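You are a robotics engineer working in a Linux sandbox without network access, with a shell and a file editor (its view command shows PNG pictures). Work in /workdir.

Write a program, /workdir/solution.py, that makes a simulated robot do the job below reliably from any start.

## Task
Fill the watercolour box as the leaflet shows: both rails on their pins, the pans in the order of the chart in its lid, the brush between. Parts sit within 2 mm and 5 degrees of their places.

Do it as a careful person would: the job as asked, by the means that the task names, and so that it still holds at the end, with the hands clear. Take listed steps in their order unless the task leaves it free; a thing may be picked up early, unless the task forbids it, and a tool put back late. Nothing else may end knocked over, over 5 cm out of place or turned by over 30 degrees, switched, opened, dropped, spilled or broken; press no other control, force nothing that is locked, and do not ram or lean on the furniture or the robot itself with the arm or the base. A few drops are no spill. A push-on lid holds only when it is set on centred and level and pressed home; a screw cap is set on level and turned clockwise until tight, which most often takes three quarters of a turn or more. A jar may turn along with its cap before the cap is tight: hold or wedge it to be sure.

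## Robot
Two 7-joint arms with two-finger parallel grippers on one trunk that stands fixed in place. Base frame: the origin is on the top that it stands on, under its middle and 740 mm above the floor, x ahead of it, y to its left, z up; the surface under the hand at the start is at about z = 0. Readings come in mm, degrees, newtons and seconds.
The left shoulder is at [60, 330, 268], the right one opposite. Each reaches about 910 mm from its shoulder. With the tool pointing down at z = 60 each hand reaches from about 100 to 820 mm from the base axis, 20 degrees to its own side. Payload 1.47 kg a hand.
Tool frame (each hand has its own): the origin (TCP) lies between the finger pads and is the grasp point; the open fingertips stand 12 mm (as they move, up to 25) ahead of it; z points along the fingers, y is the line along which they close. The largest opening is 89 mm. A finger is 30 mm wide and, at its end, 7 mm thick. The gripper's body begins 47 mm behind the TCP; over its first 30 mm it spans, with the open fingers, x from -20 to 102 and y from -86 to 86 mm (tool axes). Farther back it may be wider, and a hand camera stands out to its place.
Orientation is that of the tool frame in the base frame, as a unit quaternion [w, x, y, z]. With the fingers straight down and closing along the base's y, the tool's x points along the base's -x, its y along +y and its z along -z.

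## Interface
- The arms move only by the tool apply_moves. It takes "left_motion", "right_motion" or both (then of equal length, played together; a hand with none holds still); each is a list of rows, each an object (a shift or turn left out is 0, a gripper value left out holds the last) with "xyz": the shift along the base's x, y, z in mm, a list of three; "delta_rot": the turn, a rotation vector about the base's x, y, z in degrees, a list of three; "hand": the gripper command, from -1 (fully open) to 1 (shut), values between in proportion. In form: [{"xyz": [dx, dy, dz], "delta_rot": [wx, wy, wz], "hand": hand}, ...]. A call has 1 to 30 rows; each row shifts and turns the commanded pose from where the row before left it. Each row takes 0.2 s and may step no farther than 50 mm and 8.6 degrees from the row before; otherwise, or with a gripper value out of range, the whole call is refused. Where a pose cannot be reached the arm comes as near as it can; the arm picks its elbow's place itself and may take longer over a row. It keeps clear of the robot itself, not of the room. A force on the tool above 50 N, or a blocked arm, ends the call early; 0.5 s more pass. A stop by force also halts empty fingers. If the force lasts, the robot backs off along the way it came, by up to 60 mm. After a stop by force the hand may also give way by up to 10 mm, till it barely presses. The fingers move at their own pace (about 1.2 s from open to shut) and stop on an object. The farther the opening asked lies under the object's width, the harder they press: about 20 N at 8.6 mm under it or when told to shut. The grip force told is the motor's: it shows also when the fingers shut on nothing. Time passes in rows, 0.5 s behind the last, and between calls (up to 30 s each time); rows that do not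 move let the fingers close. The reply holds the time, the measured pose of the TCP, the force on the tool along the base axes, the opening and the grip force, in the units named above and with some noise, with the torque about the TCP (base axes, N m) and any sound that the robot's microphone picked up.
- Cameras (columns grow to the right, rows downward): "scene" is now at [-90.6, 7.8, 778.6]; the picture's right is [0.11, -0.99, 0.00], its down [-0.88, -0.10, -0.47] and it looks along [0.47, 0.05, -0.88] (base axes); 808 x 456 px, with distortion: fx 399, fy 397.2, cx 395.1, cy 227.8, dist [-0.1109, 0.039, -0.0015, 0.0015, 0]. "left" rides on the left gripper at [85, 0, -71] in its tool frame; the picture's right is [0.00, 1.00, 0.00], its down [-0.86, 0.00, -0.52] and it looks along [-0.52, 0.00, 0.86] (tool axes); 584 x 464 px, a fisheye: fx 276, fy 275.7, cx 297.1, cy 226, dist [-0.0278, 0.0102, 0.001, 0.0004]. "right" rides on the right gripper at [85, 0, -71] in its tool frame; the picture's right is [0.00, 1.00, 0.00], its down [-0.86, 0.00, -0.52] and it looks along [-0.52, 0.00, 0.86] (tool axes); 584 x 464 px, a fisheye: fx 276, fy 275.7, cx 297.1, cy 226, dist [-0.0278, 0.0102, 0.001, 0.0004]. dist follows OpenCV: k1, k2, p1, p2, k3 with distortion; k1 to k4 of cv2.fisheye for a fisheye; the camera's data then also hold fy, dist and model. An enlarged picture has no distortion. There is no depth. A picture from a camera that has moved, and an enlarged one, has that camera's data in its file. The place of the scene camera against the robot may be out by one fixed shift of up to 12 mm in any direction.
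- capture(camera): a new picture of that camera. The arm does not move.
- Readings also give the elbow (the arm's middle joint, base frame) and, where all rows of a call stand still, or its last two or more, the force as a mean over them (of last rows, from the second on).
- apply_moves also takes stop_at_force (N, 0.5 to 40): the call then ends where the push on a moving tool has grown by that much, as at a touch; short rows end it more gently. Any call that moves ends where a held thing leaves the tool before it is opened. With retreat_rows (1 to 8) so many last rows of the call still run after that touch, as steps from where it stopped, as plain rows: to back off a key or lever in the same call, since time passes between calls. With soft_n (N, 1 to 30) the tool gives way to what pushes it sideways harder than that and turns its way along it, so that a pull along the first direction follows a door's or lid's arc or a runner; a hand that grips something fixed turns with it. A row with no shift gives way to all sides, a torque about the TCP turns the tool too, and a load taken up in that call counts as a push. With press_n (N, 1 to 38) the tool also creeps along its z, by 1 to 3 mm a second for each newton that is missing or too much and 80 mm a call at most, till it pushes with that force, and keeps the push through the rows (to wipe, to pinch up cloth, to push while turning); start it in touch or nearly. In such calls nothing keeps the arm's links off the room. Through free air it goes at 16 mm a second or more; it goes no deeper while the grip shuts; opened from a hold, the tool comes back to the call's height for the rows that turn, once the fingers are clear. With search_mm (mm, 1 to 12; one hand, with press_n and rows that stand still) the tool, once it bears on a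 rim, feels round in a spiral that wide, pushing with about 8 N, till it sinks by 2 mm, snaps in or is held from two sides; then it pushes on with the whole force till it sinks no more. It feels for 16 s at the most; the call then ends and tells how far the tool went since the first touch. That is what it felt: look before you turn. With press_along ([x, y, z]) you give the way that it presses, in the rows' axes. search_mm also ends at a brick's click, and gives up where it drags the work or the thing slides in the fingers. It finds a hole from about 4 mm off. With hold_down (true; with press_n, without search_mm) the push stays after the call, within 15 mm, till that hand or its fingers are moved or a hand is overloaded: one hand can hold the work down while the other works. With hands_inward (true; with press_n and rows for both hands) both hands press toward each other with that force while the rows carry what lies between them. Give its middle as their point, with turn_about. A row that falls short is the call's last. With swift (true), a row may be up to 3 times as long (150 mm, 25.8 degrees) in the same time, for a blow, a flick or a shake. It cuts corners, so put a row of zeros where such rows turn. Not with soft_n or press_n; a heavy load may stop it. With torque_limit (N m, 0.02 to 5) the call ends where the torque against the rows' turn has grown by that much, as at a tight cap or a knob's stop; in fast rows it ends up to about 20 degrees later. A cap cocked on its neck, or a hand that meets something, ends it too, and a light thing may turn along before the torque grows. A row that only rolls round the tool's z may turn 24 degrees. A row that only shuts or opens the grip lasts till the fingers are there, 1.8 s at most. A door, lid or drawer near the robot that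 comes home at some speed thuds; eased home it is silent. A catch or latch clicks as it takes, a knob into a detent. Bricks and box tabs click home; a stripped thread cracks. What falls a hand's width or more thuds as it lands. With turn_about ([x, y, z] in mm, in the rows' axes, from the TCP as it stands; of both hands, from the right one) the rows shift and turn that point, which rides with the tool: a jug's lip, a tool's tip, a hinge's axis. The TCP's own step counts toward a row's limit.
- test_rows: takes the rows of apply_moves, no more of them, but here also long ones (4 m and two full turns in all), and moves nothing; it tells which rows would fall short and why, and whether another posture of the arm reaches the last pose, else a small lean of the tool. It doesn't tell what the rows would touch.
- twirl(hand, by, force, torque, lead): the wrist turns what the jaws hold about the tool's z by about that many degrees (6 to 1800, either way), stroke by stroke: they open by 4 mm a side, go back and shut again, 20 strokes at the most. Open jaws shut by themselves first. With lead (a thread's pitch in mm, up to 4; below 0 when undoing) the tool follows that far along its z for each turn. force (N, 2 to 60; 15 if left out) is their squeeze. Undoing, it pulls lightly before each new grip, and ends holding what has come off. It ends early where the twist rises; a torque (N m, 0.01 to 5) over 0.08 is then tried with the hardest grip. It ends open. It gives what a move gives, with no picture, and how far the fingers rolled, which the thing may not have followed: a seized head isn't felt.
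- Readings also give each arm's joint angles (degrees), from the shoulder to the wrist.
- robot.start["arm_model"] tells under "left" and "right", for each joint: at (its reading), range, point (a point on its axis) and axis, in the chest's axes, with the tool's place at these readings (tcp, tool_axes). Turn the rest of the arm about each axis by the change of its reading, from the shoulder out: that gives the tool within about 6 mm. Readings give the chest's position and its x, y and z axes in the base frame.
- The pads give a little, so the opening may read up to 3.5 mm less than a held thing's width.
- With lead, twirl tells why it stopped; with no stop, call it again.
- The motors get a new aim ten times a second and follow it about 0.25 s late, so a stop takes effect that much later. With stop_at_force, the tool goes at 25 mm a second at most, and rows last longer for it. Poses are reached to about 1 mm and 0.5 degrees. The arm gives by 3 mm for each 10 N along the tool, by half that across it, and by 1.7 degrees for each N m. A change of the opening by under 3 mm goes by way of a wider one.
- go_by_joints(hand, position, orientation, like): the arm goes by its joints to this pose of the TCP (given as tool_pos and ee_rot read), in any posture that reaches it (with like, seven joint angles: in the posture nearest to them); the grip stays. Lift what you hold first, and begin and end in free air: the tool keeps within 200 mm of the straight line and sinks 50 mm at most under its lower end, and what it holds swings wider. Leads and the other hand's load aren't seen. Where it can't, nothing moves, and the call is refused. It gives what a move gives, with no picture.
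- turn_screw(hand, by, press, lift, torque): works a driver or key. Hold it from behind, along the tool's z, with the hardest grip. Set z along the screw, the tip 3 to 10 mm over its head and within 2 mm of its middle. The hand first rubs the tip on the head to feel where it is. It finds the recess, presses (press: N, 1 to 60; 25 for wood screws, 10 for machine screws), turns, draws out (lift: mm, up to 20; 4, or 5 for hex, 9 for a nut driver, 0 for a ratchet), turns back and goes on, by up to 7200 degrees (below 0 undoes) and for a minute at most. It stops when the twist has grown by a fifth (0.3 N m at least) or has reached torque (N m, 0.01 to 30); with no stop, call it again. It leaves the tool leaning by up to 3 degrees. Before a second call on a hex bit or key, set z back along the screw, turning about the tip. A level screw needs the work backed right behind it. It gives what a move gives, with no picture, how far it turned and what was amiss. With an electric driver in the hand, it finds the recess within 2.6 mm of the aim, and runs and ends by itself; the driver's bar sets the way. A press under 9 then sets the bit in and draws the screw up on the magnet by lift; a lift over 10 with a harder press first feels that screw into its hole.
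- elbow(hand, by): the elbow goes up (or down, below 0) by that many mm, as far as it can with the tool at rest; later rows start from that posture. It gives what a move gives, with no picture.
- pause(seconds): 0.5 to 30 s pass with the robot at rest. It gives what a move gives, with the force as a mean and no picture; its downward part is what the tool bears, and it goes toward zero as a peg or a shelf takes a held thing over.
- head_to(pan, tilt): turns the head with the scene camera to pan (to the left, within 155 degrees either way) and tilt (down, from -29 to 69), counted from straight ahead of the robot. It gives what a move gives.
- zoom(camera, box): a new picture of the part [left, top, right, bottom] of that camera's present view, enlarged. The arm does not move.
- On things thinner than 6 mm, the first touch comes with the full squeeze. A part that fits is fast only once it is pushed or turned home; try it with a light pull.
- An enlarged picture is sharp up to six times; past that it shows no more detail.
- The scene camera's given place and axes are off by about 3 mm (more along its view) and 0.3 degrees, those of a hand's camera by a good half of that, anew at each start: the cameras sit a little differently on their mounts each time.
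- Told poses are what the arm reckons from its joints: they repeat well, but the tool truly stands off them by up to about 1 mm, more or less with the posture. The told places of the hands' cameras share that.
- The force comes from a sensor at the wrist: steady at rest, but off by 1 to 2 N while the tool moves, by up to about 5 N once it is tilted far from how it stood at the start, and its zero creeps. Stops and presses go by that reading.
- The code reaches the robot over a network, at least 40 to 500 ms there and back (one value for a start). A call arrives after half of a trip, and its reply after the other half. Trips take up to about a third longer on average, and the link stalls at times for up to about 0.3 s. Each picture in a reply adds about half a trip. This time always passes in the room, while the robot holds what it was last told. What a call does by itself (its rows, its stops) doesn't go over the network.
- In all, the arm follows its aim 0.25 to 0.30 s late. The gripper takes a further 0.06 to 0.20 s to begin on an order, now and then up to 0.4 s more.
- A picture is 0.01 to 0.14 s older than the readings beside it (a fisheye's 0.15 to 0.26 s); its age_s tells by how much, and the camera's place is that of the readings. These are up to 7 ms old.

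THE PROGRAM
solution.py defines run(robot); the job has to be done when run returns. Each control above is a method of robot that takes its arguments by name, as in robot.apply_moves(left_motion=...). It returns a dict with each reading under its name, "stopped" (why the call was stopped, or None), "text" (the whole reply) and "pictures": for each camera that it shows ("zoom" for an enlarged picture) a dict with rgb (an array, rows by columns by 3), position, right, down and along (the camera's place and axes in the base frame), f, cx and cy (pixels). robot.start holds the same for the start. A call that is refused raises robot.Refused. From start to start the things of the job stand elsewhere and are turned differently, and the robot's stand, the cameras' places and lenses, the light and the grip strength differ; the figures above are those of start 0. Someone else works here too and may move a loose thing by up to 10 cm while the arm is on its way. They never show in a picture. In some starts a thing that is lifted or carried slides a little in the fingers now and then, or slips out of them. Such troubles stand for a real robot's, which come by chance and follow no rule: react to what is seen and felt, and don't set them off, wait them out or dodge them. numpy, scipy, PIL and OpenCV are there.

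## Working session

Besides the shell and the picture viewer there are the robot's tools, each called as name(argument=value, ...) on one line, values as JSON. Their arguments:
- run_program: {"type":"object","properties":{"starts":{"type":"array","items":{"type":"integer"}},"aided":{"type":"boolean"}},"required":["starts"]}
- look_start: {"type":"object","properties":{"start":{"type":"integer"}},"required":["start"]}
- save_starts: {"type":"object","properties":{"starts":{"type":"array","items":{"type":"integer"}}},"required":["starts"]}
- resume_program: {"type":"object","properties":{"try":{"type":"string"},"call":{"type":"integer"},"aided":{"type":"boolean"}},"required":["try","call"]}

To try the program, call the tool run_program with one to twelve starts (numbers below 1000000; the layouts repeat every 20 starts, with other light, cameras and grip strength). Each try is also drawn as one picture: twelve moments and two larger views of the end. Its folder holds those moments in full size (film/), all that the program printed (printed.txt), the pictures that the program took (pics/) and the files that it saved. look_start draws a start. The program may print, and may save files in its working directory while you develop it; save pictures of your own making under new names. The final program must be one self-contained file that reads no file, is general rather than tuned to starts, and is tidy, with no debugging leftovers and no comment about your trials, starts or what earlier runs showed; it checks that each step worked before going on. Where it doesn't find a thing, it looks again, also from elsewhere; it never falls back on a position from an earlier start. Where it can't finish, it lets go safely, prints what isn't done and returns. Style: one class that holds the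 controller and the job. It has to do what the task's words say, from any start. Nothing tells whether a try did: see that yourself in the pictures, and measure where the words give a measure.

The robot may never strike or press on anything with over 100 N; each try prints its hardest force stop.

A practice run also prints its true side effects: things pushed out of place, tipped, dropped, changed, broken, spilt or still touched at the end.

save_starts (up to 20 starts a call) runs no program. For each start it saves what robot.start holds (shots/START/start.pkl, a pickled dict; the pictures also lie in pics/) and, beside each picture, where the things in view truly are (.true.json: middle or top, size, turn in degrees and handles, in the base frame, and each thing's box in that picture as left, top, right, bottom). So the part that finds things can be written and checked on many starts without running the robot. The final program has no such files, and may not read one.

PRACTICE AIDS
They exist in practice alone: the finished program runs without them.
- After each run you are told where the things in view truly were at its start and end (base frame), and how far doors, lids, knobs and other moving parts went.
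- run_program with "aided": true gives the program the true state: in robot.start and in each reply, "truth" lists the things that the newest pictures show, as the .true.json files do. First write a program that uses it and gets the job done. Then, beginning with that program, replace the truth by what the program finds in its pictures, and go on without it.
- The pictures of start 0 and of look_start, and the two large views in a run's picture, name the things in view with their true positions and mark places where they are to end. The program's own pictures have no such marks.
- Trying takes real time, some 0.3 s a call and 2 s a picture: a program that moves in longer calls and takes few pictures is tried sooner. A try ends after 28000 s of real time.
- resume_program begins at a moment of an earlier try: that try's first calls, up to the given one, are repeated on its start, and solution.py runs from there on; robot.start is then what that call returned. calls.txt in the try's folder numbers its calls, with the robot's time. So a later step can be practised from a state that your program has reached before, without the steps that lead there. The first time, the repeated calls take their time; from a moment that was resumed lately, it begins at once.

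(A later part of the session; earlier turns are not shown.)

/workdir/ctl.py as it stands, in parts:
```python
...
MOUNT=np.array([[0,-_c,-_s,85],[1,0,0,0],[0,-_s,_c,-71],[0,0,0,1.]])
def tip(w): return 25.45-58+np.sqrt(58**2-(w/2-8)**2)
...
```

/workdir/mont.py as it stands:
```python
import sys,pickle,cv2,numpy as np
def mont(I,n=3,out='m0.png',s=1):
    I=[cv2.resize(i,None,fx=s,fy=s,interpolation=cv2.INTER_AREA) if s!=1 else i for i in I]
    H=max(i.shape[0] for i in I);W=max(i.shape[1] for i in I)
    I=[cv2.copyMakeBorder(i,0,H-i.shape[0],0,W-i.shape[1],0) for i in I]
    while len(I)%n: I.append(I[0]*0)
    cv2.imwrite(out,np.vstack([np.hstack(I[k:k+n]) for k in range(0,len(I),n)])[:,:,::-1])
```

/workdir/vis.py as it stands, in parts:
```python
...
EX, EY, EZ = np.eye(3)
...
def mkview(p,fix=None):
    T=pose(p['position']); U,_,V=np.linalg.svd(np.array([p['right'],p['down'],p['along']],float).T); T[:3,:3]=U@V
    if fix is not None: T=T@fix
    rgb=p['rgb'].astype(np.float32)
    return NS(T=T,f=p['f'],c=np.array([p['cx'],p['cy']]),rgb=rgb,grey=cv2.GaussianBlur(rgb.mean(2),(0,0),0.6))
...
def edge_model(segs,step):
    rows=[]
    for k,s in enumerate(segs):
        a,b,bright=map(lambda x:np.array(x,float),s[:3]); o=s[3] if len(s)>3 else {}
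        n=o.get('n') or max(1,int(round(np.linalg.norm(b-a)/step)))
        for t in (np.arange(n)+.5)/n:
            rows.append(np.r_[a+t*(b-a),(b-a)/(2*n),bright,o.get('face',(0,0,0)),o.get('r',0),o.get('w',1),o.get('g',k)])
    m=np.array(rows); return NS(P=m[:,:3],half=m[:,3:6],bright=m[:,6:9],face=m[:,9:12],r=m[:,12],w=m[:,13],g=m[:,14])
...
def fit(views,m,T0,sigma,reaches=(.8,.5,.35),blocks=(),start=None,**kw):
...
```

View /workdir/runs/008_start5/film.png

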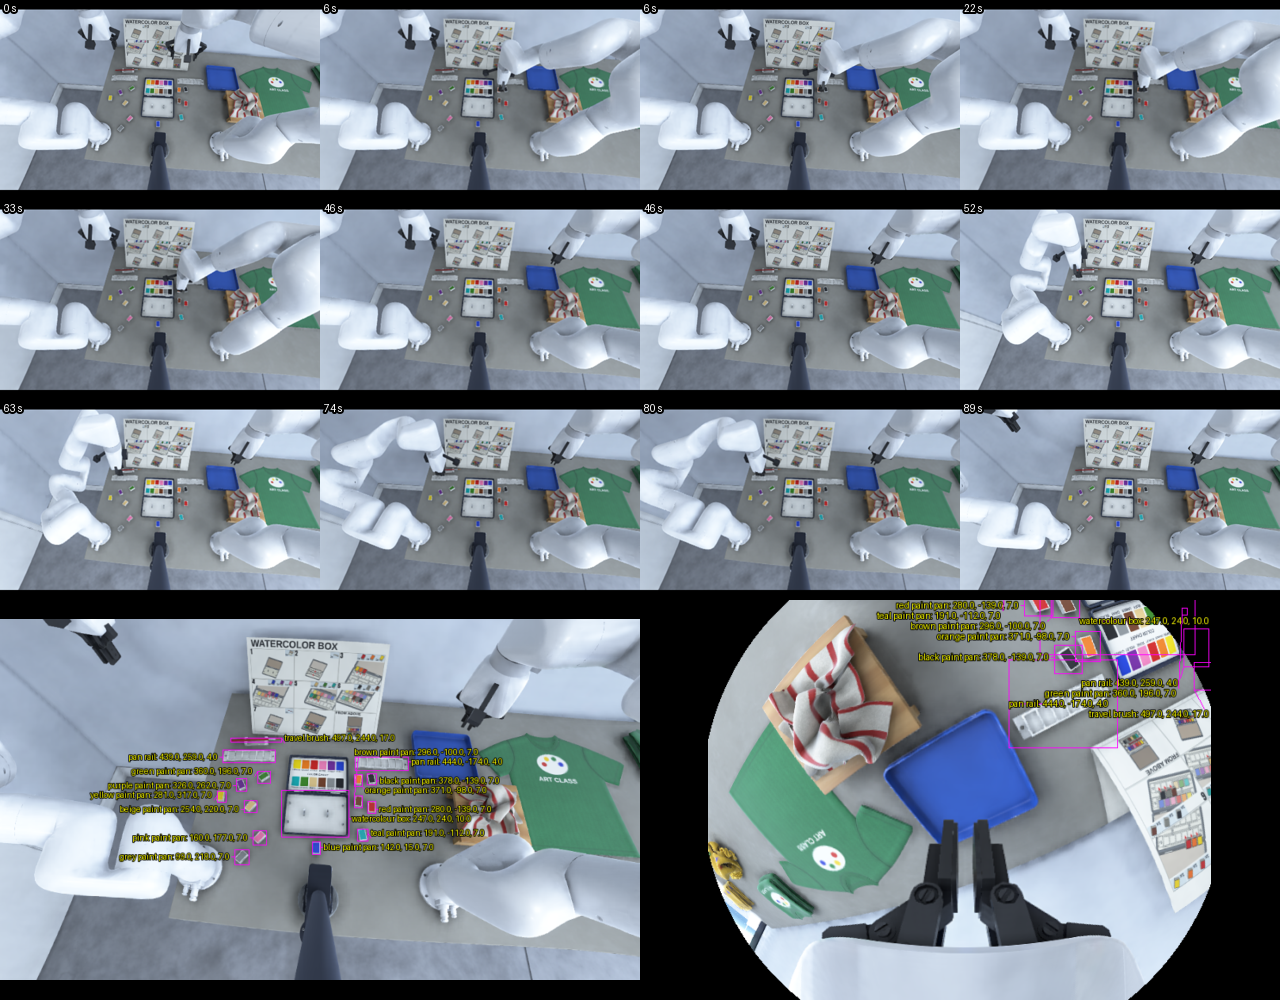

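```bash
cd /workdir; python3 -c "
import pickle
for s in range(20):
    st=pickle.load(open(f'shots/{s}/start.pkl','rb')); print(s,st['left_joint angles'],st['right_joint angles'],st['left_ee_rot'][1],st['right_ee_rot'][1])
"
cat >> ctl.py <<'E'
def finger_model(w):
    t=tip(w); h=w/2; S=[]
    for s in(-1,1):
        S.append(((15.9,s*(h+7),t-18),(15.9,s*(h+7),t-6),s*EY,dict(g=0,n=6)))
        S.append(((15,s*(h+2.5),t-1),(15,s*(h+5.5),t-1),EZ,dict(g=1,n=3)))
        S.append(((9,s*h,t-.96),(-9,s*h,t-.96),EZ,dict(g=2,n=6)))
        S.append(((-14.6,s*h,t-8),(-14.6,s*h,t-24),-EX,dict(g=3,n=6)))
    return edge_model(S,3)
E
cat > cal7.py <<'E'
from vis import *
from mont import *
exec(open('ctl.py').read())
np.set_printoptions(precision=2,suppress=True,linewidth=170)
D=pickle.load(open('fing.pkl','rb'))
for key,(d,L) in D.items():
    out=[]
    for l in L:
        v=mkview(l); v.T=MOUNT; f=fit([v],finger_model(l['op']),np.eye(4),(2,2,3,.05,.05,.15),(4,3,1.5,.6,.4),floor=10)
        out+=[-f.T[:3,3]-d,round(f.share,2)]
    print(key,*out)
E
python3 cal7.py
```

```text
0 [-85.0, -21.9, 62.8, 122.0, 20.7, 69.8, 148.5] [26.0, -2.4, 5.6, 113.3, 0.3, 69.0, -148.5] 0.001 0.0
1 [-66.0, -16.5, 45.1, 122.6, 12.4, 69.6, 153.6] [11.5, 14.0, 24.2, 98.7, -6.1, 68.6, -142.7] 0.0 0.0
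2 [69.6, -50.0, -42.0, 124.1, -31.0, 96.3, -144.2] [26.0, 7.5, 13.8, 92.8, -1.8, 79.9, -140.0] -0.001 -0.001
3 [93.5, -38.5, -76.4, 115.1, -38.3, 78.5, -150.5] [38.3, -7.0, 3.4, 111.0, 0.4, 76.0, -138.4] 0.002 0.0
4 [-24.1, -11.6, 8.1, 117.7, 1.7, 73.8, 163.4] [13.8, 17.1, 24.9, 91.1, -7.4, 73.6, -140.1] 0.0 0.001
5 [74.4, -47.7, -40.6, 125.0, -28.8, 94.1, -138.0] [43.6, -13.4, -5.2, 121.2, -1.2, 72.2, -141.1] 0.001 0.0
6 [-90.3, -18.2, 69.1, 108.0, 17.3, 79.2, 154.5] [36.8, -8.6, 3.6, 115.6, 0.5, 73.0, -139.7] 0.0 0.001
7 [-65.5, -15.3, 45.8, 124.6, 11.9, 66.6, 154.5] [28.3, 0.3, 4.6, 114.6, 0.0, 65.2, -147.0] 0.0 0.001
8 [64.6, -41.7, -39.4, 133.1, -25.2, 82.2, -143.2] [8.4, 6.8, 23.2, 101.3, -2.8, 72.5, -147.7] 0.0 0.0
9 [-52.4, -34.4, 34.3, 126.1, 18.7, 83.8, 154.8] [7.1, 4.9, 21.9, 109.1, -2.0, 66.4, -150.4] 0.001 -0.001
10 [-24.9, -12.4, 5.7, 128.1, 1.3, 64.3, 160.1] [30.0, 9.0, 10.8, 90.8, -1.7, 80.4, -139.1] 0.0 0.0
11 [56.0, -22.5, -44.8, 130.9, -17.1, 66.4, -159.7] [44.8, -14.7, -6.7, 115.7, -1.7, 78.9, -141.3] 0.002 0.0
12 [55.4, -46.7, -31.5, 129.1, -22.4, 92.9, -148.6] [12.0, 20.3, 26.9, 86.6, -9.4, 75.3, -140.1] 0.0 0.001
13 [-36.2, -27.1, 25.8, 132.9, 12.0, 72.2, 163.4] [16.2, 16.6, 23.2, 83.8, -6.7, 81.0, -140.4] 0.0 0.001
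14 [56.7, -41.0, -45.9, 124.7, -28.1, 86.9, -159.5] [7.9, 20.9, 28.6, 91.5, -10.5, 70.3, -141.4] 0.001 0.001
15 [-65.6, -15.9, 45.4, 123.0, 12.0, 68.8, 154.2] [37.5, 14.1, 6.3, 80.8, -1.5, 85.2, -136.3] 0.001 0.001
16 [-41.9, -31.7, 31.4, 135.2, 16.5, 73.2, 160.6] [38.5, -6.6, 3.3, 115.8, 0.4, 70.7, -138.4] 0.001 0.0
17 [-36.5, -20.6, 22.5, 132.8, 8.4, 66.4, 161.2] [28.1, 5.0, 9.5, 97.1, -0.8, 78.0, -142.2] 0.001 0.0
18 [-38.6, -28.5, 23.5, 131.7, 11.4, 75.0, 159.4] [32.9, 11.1, 9.4, 90.9, -1.8, 78.2, -137.6] 0.0 0.0
19 [-48.5, -18.1, 28.7, 125.9, 9.1, 70.4, 155.7] [28.5, 2.5, 6.5, 110.7, -0.3, 66.8, -144.9] 0.001 0.0
(0, 'right') [-0.02  0.03  0.55] 1.0 [0.02 0.03 0.17] 1.0 [ 0.12  0.03 -0.01] 0.95
(0, 'left') [0.03 0.04 0.64] 0.88 [0.1  0.06 0.24] 0.93 [0.18 0.06 0.04] 0.98
(1, 'right') [-0.3 -0.1  0.8] 1.0 [-0.28 -0.1   0.48] 1.0 [ 0.09 -0.09 -0.13] 1.0
(1, 'left') [-0.22 -0.02  0.54] 0.95 [-0.2  -0.05  0.32] 0.95 [ 0.2  -0.01 -0.36] 0.81
(5, 'right') [-0.17 -0.07  0.19] 0.98 [-0.02 -0.08 -0.31] 1.0 [-0.05 -0.08 -0.33] 1.0
(7, 'right') [0.17 0.03 0.02] 0.95 [ 0.37  0.04 -0.59] 0.98 [ 0.1   0.04 -0.23] 1.0
(7, 'left') [ 0.06 -0.03  0.22] 0.83 [ 0.28 -0.03 -0.38] 0.9 [ 0.02 -0.04 -0.04] 0.95
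```

```bash
cd /workdir && ls -la && cat vis.py && cat ctl.py
```

```text
total 26840
drwxr-xr-x  6 agent agent     4096 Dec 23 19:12 .
drwxr-xr-x 22 root  root      4096 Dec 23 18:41 ..
-rw-r--r--  1 agent agent     2485 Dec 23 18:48 base.py
-rw-r--r--  1 agent agent     1146 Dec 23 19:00 cal1.py
-rw-r--r--  1 agent agent     1556 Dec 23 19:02 cal2.py
-rw-r--r--  1 agent agent     1326 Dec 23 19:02 cal3.py
-rw-r--r--  1 agent agent     1047 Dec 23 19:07 cal4.py
-rw-r--r--  1 agent agent      757 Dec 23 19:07 cal5.py
-rw-r--r--  1 agent agent     2066 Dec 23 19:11 cal6.py
-rw-r--r--  1 agent agent      403 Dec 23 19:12 cal7.py
-rw-r--r--  1 agent agent     3787 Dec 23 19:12 ctl.py
-rw-r--r--  1 agent agent 21499635 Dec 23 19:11 fing.pkl
-rw-r--r--  1 agent agent      196 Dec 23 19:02 fix0.pkl
-rw-r--r--  1 agent agent  1386853 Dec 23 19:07 m0.png
-rw-r--r--  1 agent agent  2635008 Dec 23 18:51 m1.png
-rw-r--r--  1 agent agent  1857960 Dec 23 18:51 m2.png
-rw-r--r--  1 agent agent      423 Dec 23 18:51 mont.py
drwxr-xr-x  2 agent agent     4096 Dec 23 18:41 pics
drwxr-xr-x 13 agent agent     4096 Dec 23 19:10 runs
drwxr-xr-x 22 agent agent     4096 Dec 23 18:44 shots
-rw-r--r--  1 agent agent    11194 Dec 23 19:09 solution.py
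drwxr-xr-x  3 agent agent     4096 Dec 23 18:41 start0
-rw-r--r--  1 agent agent      811 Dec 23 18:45 tab.py
-rw-r--r--  1 agent agent     3038 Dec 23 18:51 tri.py
-rw-r--r--  1 agent agent     6210 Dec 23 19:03 vis.py
import cv2
import numpy as np
from types import SimpleNamespace as NS
from scipy.ndimage import gaussian_filter1d
from scipy.spatial.transform import Rotation

EX, EY, EZ = np.eye(3)
def pose(xyz=(0,0,0), yaw=0.0):
    T=np.eye(4); T[:3,:3]=Rotation.from_euler('z',yaw,degrees=True).as_matrix(); T[:3,3]=xyz; return T
def twist(v):
    T=pose(v[:3]); T[:3,:3]=Rotation.from_rotvec(v[3:],degrees=True).as_matrix(); return T
def untwist(T): return np.r_[T[:3,3],Rotation.from_matrix(T[:3,:3]).as_rotvec(degrees=True)]
def apply(T,P): return np.asarray(P,float)@T[:3,:3].T+T[:3,3]
def unit(v): return v/(np.linalg.norm(v,axis=-1,keepdims=True)+1e-12)
inv=np.linalg.inv
def yaw_of(T): return np.degrees(np.arctan2(T[1,0],T[0,0]))
def mkview(p,fix=None):
    T=pose(p['position']); U,_,V=np.linalg.svd(np.array([p['right'],p['down'],p['along']],float).T); T[:3,:3]=U@V
    if fix is not None: T=T@fix
    rgb=p['rgb'].astype(np.float32)
    return NS(T=T,f=p['f'],c=np.array([p['cx'],p['cy']]),rgb=rgb,grey=cv2.GaussianBlur(rgb.mean(2),(0,0),0.6))
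def project(v,P):
    q=apply(inv(v.T),P); return q[...,:2]/np.maximum(q[...,2:],1e-3)*v.f+v.c
def sample(img,u):
    u=u.astype(np.float32); return cv2.remap(img,u[...,0],u[...,1],cv2.INTER_LINEAR,borderMode=cv2.BORDER_REPLICATE)
def edge_model(segs,step):
    rows=[]
    for k,s in enumerate(segs):
        a,b,bright=map(lambda x:np.array(x,float),s[:3]); o=s[3] if len(s)>3 else {}
        n=o.get('n') or max(1,int(round(np.linalg.norm(b-a)/step)))
        for t in (np.arange(n)+.5)/n:
            rows.append(np.r_[a+t*(b-a),(b-a)/(2*n),bright,o.get('face',(0,0,0)),o.get('r',0),o.get('w',1),o.get('g',k)])
    m=np.array(rows); return NS(P=m[:,:3],half=m[:,3:6],bright=m[:,6:9],face=m[:,9:12],r=m[:,12],w=m[:,13],g=m[:,14])
def hidden(eye,P,blocks):
    out=np.zeros(len(P),bool)
    for T,lo,hi in blocks:
        Ti=inv(T); a=apply(Ti,eye); d=apply(Ti,P)-a; d[np.abs(d)<1e-9]=1e-9
        t0,t1=(np.array(lo)-a)/d,(np.array(hi)-a)/d
        near,far=np.minimum(t0,t1).max(1),np.maximum(t0,t1).min(1)
        out|=(near<far)&(near<1)&(far>0)
    return out
def measure(v,m,T,reach,blocks=(),soft=0.12,floor=4):
    """returns points, plane normals, offsets (mm), strengths, visible"""
    R=T[:3,:3]; eye=v.T[:3,3]
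    P=apply(T,m.P); H=m.half@R.T; ray=unit(P-eye)
    n=unit(np.cross(H,ray)); lean=np.sum(n*(m.bright@R.T),1); n*=np.sign(lean)[:,None]
    P=P+n*m.r[:,None]
    ok=(np.sum(-ray*(m.face@R.T),1)>0.06)|~m.face.any(1)
    ok&=np.abs(lean)>0.1
    step=min(0.06,reach/6) if reach<1.3 else reach/20
    k=int((reach+3*soft)/step)+2; s=np.arange(-k,k+1)*step
    Q=P[:,None,None]+np.linspace(-.85,.85,7)[None,:,None,None]*H[:,None,None]+s[None,None,:,None]*n[:,None,None]
    u=project(v,Q); h,w=v.grey.shape
    ok&=((u>1)&(u<[w-2,h-2])).all((1,2,3))
    ok&=~(hidden(eye,P-H,blocks)|hidden(eye,P+H,blocks))
    prof=sample(v.grey,u.reshape(len(P),-1,2)).reshape(u.shape[:3]).mean(1)
    px=np.linalg.norm(P-eye,axis=1)/v.f
    g=gaussian_filter1d(prof,max(soft/step,.8),axis=1,order=1,mode='nearest')/step
    g*=2.5*np.hypot(soft,px)[:,None]
    peak=(g[:,1:-1]>=g[:,:-2])&(g[:,1:-1]>g[:,2:])&(np.abs(s[1:-1])<=reach)
    sc=np.where(peak,g[:,1:-1]*(1-.5*(s[1:-1]/reach)**2),-1e9); i=sc.argmax(1)+1; j=np.arange(len(P))
    a,b,c=g[j,i-1],g[j,i],g[j,i+1]
    off=s[i]+step*.5*(a-c)/np.minimum(a-2*b+c,-1e-9)
    strength=np.where(peak.any(1)&(b>floor),b,0)
    return NS(P=P,n=n,off=np.where(strength>0,off,0),strength=strength,ok=ok,px=px)
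def fit(views,m,T0,sigma,reaches=(.8,.5,.35),blocks=(),start=None,**kw):
    T=T0 if start is None else start; prior=np.diag(1/np.array(sigma,float)**2)
    for reach in reaches:
        E=[measure(v,m,T,reach,blocks,**kw) for v in views]
        cat=lambda k:np.concatenate([getattr(e,k) for e in E])
        ok,st,off=cat('ok'),cat('strength'),cat('off'); Ti=inv(T)
        P,n=apply(Ti,cat('P')),cat('n')@T[:3,:3]
        J=np.hstack([n,np.radians(np.cross(P,n))])
        noise=np.hypot(.08,.5*cat('px'))
        base=ok*np.tile(m.w,len(views))*np.minimum(st/15,1)/noise**2
        d0=untwist(inv(T0)@T); x=np.zeros(6)
        for scale in np.geomspace(reach,np.maximum(reach/4,np.median(noise)),6):
            r=off-J@x; w=base/(1+(r/scale)**2)**2
            A=J.T@(J*w[:,None])+prior; x=np.linalg.solve(A,J.T@(w*off)-prior@d0)
        T=T@twist(x)
    r=off-J@x; good=ok&(st>0)&(np.abs(r)<2*noise)
    return NS(T=T,share=good.sum()/max(ok.sum(),1),count=int(good.sum()),info=A,r=r,ok=ok,good=good,st=st,E=E)
def draw(v,m,f,k=0,im=None):
    im=v.rgb.astype(np.uint8).copy() if im is None else im; N=len(m.P); e=f.E[k]; s=slice(k*N,(k+1)*N)
    u=project(v,e.P+e.n*(e.off-f.r[s])[:,None])
    for p,o,g in zip(u,f.ok[s],f.good[s]):
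        if o: cv2.circle(im,(int(p[0]*16),int(p[1]*16)),20,(0,255,0) if g else (255,0,0),-1,cv2.LINE_AA,4)
    return im
def rect_edges(cx,cy,a,b,z,sign,trim,**o):
    """sign +1: brighter outside"""
    out=[]
    for s in (-1,1):
        out.append(((cx+s*a,cy-b+trim,z),(cx+s*a,cy+b-trim,z),s*sign*EX,dict(o)))
        out.append(((cx-a+trim,cy+s*b,z),(cx+a-trim,cy+s*b,z),s*sign*EY,dict(o)))
    return out
def box_model(a=89,b=61,z=4,ra=93.5,rb=65.5,rz=18.5,rr=1.5,pitch=27.5,sa=11.75,sb=16.75,y1=110,y2=174,zl=4,chart=True):
    S=[]
    for s in (-1,1):
        for ax,ot,h,rh,ln in ((EX,EY,a,ra,61),(EY,EX,b,rb,89)):
            F=unit(-s*ax*(rz-z)+EZ*(rh-rr-h)); g=0 if ax is EX else 1
            S.append((s*ax*h-ot*(ln-7)+EZ*z,s*ax*h+ot*(ln-7)+EZ*z,-s*ax,dict(face=F,g=g)))
            S.append((s*ax*rh-ot*(ln-12)+EZ*rz,s*ax*rh+ot*(ln-12)+EZ*rz,-s*ax,dict(face=-F,r=rr,g=2+g)))
    if chart:
        for y in (y1,y2):
            for i in range(6): S+=rect_edges((i-2.5)*pitch,y,sa,sb,zl,1,3,g=4,n=2)
    return edge_model(S,8)
def pan_model():
    S=rect_edges(0,0,9,15,13,1,1.5,g=0)+rect_edges(0,0,10,16,13,-1,1.5,g=1)
    return edge_model(S,3)
def rail_model():
    S=[]
    for i in range(6):
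        x=(i-2.5)*23.4
        S+=rect_edges(x,0,10.5+.15,16.5+.15,8,1,2,g=0)
    for s in (-1,1):
        S.append(((-70,s*19.5,8),(70,s*19.5,8),-s*EY,dict(g=1)))
        S.append(((s*86,-17,3),(s*86,17,3),-s*EX,dict(g=2)))
    return edge_model(S,5)
import pickle
DOWN=np.diag([-1.,1,-1,1])
_c,_s=np.cos(np.radians(31)),np.sin(np.radians(31))
MOUNT=np.array([[0,-_c,-_s,85],[1,0,0,0],[0,-_s,_c,-71],[0,0,0,1.]])
def tip(w): return 25.45-58+np.sqrt(58**2-(w/2-8)**2)
def at(xyz,yaw): return pose(xyz,yaw)@DOWN
class Ctl:
    def __init__(s,robot):
        s.robot=robot; s.now={}; s.cmd={}; s.log=[]; s.read={}
        s.take(robot.start); s.cmd={h:T.copy() for h,T in s.now.items()}
        s.mount={h:MOUNT.copy() for h in s.now}; s.lens={h:robot.start['pictures'][h] for h in s.now}
        s.yaw={h:0. for h in s.now}
    def take(s,o):
        s.read=o
        for h in('left','right'):
            T=pose(o[h+'_tool_pos']); q=o[h+'_ee_rot']; T[:3,:3]=Rotation.from_quat(np.r_[q[1:],q[0]]).as_matrix(); s.now[h]=T
        return o
    def go(s,h,xyz,yaw=None,step=35,still=0,hand=None,**kw):
        for k in range(4):
            y0=s.yaw[h]; y1=y0 if yaw is None else yaw; a=s.cmd[h]; b=at(xyz,y1)
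            n=int(max(1,np.ceil(np.linalg.norm(b[:3,3]-a[:3,3])/step),np.ceil(abs(y1-y0)/16)))
            rows=[]; prev=a
            for t in np.arange(1,n+1)/n:
                T=at(a[:3,3]+t*(b[:3,3]-a[:3,3]),y0+t*(y1-y0))
                w=Rotation.from_matrix(T[:3,:3]@prev[:3,:3].T).as_rotvec(degrees=True)
                m=int(np.ceil(max(1e-6,np.linalg.norm(w))/8.4))
                rows+=[dict(xyz=list((T[:3,3]-prev[:3,3])/m),delta_rot=list(w/m)) for _ in range(m)]; prev=T
            rows+=[dict(xyz=[0,0,0]) for _ in range(still)]
            if hand is not None: rows[0]['hand']=hand
            while rows:
                o=s.take(s.robot.apply_moves(**{h+'_motion':rows[:30]},**kw)); rows=rows[30:]
                if o['stopped']: break
            s.cmd[h]=b; s.yaw[h]=y1
            if not o['stopped']: return o
            print('STOP',o['stopped']); s.cmd[h]=s.now[h].copy(); s.yaw[h]=y1+(yaw_of(s.now[h]@DOWN)-y1+180)%360-180
            if 'left the tool' not in o['stopped']: return o
    def exact(s,h,xyz,tol=.3):
        xyz=np.array(xyz,float); aim=xyz.copy()
        for k in range(6):
            s.go(h,aim,still=1); e=s.now[h][:3,3]-xyz
            if np.abs(e).max()<=tol: break
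            aim=aim-.7*e; s.go(h,aim+[0,0,2])
        return k,e
    def grip(s,h,w):
        s.take(s.robot.apply_moves(**{h+'_motion':[dict(hand=float(np.clip(1-w/44.5,-1,1)))]})); return s.read[h+'_opening']
    def zoom(s,h,P,tag=''):
        L=s.lens[h]; q=apply(inv(s.now[h]@s.mount[h]),P); x=q[:,:2]/q[:,2:]
        mid=(x.min(0)+x.max(0))/2; half=(x.max(0)-x.min(0)).max()/2
        def fish(x):
            r=np.linalg.norm(x,axis=-1,keepdims=True)+1e-9; t=np.arctan(r); k=L['dist']
            return x/r*t*(1+k[0]*t**2+k[1]*t**4)*L['f']+[L['cx'],L['cy']]
        u=fish(np.array([x.min(0),x.max(0),[x.min(0)[0],x.max(0)[1]],[x.max(0)[0],x.min(0)[1]]]))
        box=[max(u[0,0],u[2,0]),max(u[0,1],u[3,1]),min(u[1,0],u[3,0]),min(u[1,1],u[2,1])]
        box=np.clip(np.round(box),0,[584,464,584,464]).astype(int).tolist()
        p=s.robot.zoom(camera=h,box=box)['pictures']['zoom']
        v=mkview(p); T=s.now[h].copy(); T[:3,:3]=v.T[:3,:3]@MOUNT[:3,:3].T; v.tool=T; v.T=T@s.mount[h]
        s.log.append(dict(p,tag=tag,hand=h,tool=T,op=s.read[h+'_opening'])); return v
    def save(s): pickle.dump(s.log,open('log.pkl','wb'))
def cube(T,a,b,z0,z1): return apply(T,[(x,y,z) for x in(-a,a) for y in(-b,b) for z in(z0,z1)])
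def finger_model(w):
    t=tip(w); h=w/2; S=[]
    for s in(-1,1):
        S.append(((15.9,s*(h+7),t-18),(15.9,s*(h+7),t-6),s*EY,dict(g=0,n=6)))
        S.append(((15,s*(h+2.5),t-1),(15,s*(h+5.5),t-1),EZ,dict(g=1,n=3)))
        S.append(((9,s*h,t-.96),(-9,s*h,t-.96),EZ,dict(g=2,n=6)))
        S.append(((-14.6,s*h,t-8),(-14.6,s*h,t-24),-EX,dict(g=3,n=6)))
    return edge_model(S,3)
```

```bash
cd /workdir && cat base.py mont.py && ls runs shots shots/0 shots/0/pics && python3 -c "
import json
d=json.load(open('shots/0/pics/000_scene.true.json'))
print(json.dumps(d)[:6000])"
```

```text
import numpy as np, pickle, cv2
from scipy.spatial.transform import Rotation as Rot
def q2R(q): return Rot.from_quat([q[1],q[2],q[3],q[0]]).as_matrix()
def Rz(a): return Rot.from_euler('z',a,degrees=True).as_matrix()
def down(yaw,pitch=0):
    return Rz(yaw)@Rot.from_euler('y',pitch,degrees=True).as_matrix()@np.diag([-1.,1,-1])
def axes(c): return np.array([c['right'],c['down'],c['along']],float)
def proj(c,P):
    q=(np.atleast_2d(P)-np.array(c['position']))@axes(c).T
    x=q[:,:2]/q[:,2:]
    m=c.get('model'); r=np.linalg.norm(x,axis=1,keepdims=True)+1e-12
    if m=='fisheye':
        k=c['dist'];t=np.arctan(r); x=x/r*t*(1+k[0]*t**2+k[1]*t**4+k[2]*t**6+k[3]*t**8)
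    elif m=='radial':
        k=c['dist'];a,b=x[:,:1],x[:,1:];g=1+k[0]*r**2+k[1]*r**4+k[4]*r**6
        x=np.hstack([a*g+2*k[2]*a*b+k[3]*(r*r+2*a*a),b*g+k[2]*(r*r+2*b*b)+2*k[3]*a*b])
    return x*[c['f'],c.get('fy',c['f'])]+[c['cx'],c['cy']]
class C:
    def __init__(s,r):
        s.r=r; s.last=r.start; s.log=[]
        s.p={h:np.array(r.start[h+'_tool_pos']) for h in('left','right')}
        s.R={h:q2R(r.start[h+'_ee_rot']) for h in('left','right')}
        s.cam={}
        for h in s.p:
            c=r.start['pictures'][h]
            s.cam[h]=dict({k:v for k,v in c.items() if k!='rgb'},t=s.R[h].T@(c['position']-s.p[h]),A=axes(c)@s.R[h])
    def go(s,h,p,R=None,step=35,hand=None,still=0,**k):
        R=s.R[h] if R is None else R
        d=np.array(p)-s.p[h]; w=Rot.from_matrix(R@s.R[h].T).as_rotvec(degrees=True)
        n=int(max(1,np.ceil(np.linalg.norm(d)/step),np.ceil(np.linalg.norm(w)/8)))
        rows=[dict(xyz=list(d/n),delta_rot=list(w/n)) for _ in range(n)]+[dict(xyz=[0,0,0])]*still
        if hand is not None: rows[0]['hand']=hand
        o=s.r.apply_moves(**{h+'_motion':rows},**k); s.last=o
        s.p[h]=np.array(p,float); s.R[h]=R
        if o['stopped']: print('STOP',o['stopped'])
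        return o
    def zoom(s,h,P,rad,tag=''):
        c=dict(s.cam[h]); R=q2R(s.last[h+'_ee_rot']); c['position']=np.array(s.last[h+'_tool_pos'])+R@c['t']
        c['right'],c['down'],c['along']=c['A']@R.T
        u=proj(c,P)[0]; r=rad/np.linalg.norm(P-c['position'])*c['f']
        b=[max(0,u[0]-r),max(0,u[1]-r),min(583,u[0]+r),min(463,u[1]+r)]
        o=s.r.zoom(camera=h,box=[int(round(x)) for x in b])
        s.log.append(dict(o['pictures']['zoom'],tag=tag,hand=h,tcp=s.last[h+'_tool_pos'],q=s.last[h+'_ee_rot']))
        return o
    def save(s): pickle.dump(s.log,open('log.pkl','wb'))
import sys,pickle,cv2,numpy as np
def mont(I,n=3,out='m0.png',s=1):
    I=[cv2.resize(i,None,fx=s,fy=s,interpolation=cv2.INTER_AREA) if s!=1 else i for i in I]
    H=max(i.shape[0] for i in I);W=max(i.shape[1] for i in I)
    I=[cv2.copyMakeBorder(i,0,H-i.shape[0],0,W-i.shape[1],0) for i in I]
    while len(I)%n: I.append(I[0]*0)
    cv2.imwrite(out,np.vstack([np.hstack(I[k:k+n]) for k in range(0,len(I),n)])[:,:,::-1])
runs:
002_start1
003_start0
004_start0
005_start0
006_start0
007_start0
008_start0
008_start1
008_start12
008_start5
008_start7

shots:
0
1
10
11
12
13
14
15
16
17
18
19
2
3
4
5
6
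7
8
9

shots/0:
pics
start.pkl

shots/0/pics:
000_left.json
000_left.png
000_left.true.json
000_right.json
000_right.png
000_right.true.json
000_scene.json
000_scene.png
000_scene.true.json
{"time_s": 0.0, "things": [{"name": "watercolour box", "centre": [308.0, 77.0, 10.0], "size": [190.0, 134.0, 20.0], "yaw": -101.0, "tilt": 0, "foot_top_z": [0.0, 20.0], "box": [332, 193, 432, 267]}, {"name": "pan rail", "centre": [435.0, 263.0, 4.0], "size": [172.0, 39.0, 8.0], "yaw": -90.0, "tilt": 0, "foot_top_z": [0.0, 8.0], "box": [274, 164, 348, 186]}, {"name": "pan rail", "centre": [437.0, -171.0, 4.0], "size": [172.0, 39.0, 8.0], "yaw": -93.0, "tilt": 0, "foot_top_z": [0.0, 8.0], "box": [459, 179, 533, 204]}, {"name": "yellow paint pan", "centre": [333.0, 311.0, 7.0], "size": [20.0, 32.0, 13.0], "yaw": -85.0, "tilt": 0, "foot_top_z": [0.0, 13.0], "box": [275, 202, 287, 216]}, {"name": "orange paint pan", "centre": [358.0, -72.0, 7.0], "size": [20.0, 32.0, 13.0], "yaw": -117.0, "tilt": 0, "foot_top_z": [0.0, 13.0], "box": [445, 207, 460, 224]}, {"name": "red paint pan", "centre": [306.0, -177.0, 7.0], "size": [20.0, 32.0, 13.0], "yaw": -115.0, "tilt": 0, "foot_top_z": [0.0, 13.0], "box": [492, 232, 508, 250]}, {"name": "pink paint pan", "centre": [167.0, 141.0, 7.0], "size": [20.0, 32.0, 13.0], "yaw": -117.0, "tilt": 0, "foot_top_z": [0.0, 13.0], "box": [333, 277, 351, 296]}, {"name": "purple paint pan", "centre": [374.0, 262.0, 7.0], "size": [20.0, 32.0, 13.0], "yaw": -176.0, "tilt": 0, "foot_top_z": [0.0, 13.0], "box": [297, 190, 314, 201]}, {"name": "blue paint pan", "centre": [147.0, 19.0, 7.0], "size": [20.0, 32.0, 13.0], "yaw": -78.0, "tilt": 0, "foot_top_z": [0.0, 13.0], "box": [396, 294, 407, 311]}, {"name": "teal paint pan", "centre": [210.0, -150.0, 7.0], "size": [20.0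, 32.0, 13.0], "yaw": -114.0, "tilt": 0, "foot_top_z": [0.0, 13.0], "box": [479, 272, 495, 291]}, {"name": "green paint pan", "centre": [305.0, 253.0, 7.0], "size": [20.0, 32.0, 13.0], "yaw": -62.0, "tilt": 0, "foot_top_z": [0.0, 13.0], "box": [297, 214, 310, 230]}, {"name": "beige paint pan", "centre": [224.0, 227.0, 7.0], "size": [20.0, 32.0, 13.0], "yaw": -97.0, "tilt": 0, "foot_top_z": [0.0, 13.0], "box": [300, 248, 315, 265]}, {"name": "brown paint pan", "centre": [285.0, -128.0, 7.0], "size": [20.0, 32.0, 13.0], "yaw": -84.0, "tilt": 0, "foot_top_z": [0.0, 13.0], "box": [471, 240, 483, 256]}, {"name": "grey paint pan", "centre": [280.0, 304.0, 7.0], "size": [20.0, 32.0, 13.0], "yaw": -64.0, "tilt": 0, "foot_top_z": [0.0, 13.0], "box": [272, 222, 284, 238]}, {"name": "black paint pan", "centre": [377.0, -179.0, 7.0], "size": [20.0, 32.0, 13.0], "yaw": -53.0, "tilt": 0, "foot_top_z": [0.0, 13.0], "box": [492, 204, 509, 222]}, {"name": "travel brush", "centre": [497.0, 236.0, 17.0], "size": [172.0, 9.0, 9.0], "yaw": -101.0, "tilt": 0, "foot_top_z": [12.0, 21.0], "box": [293, 142, 360, 161]}]}
```

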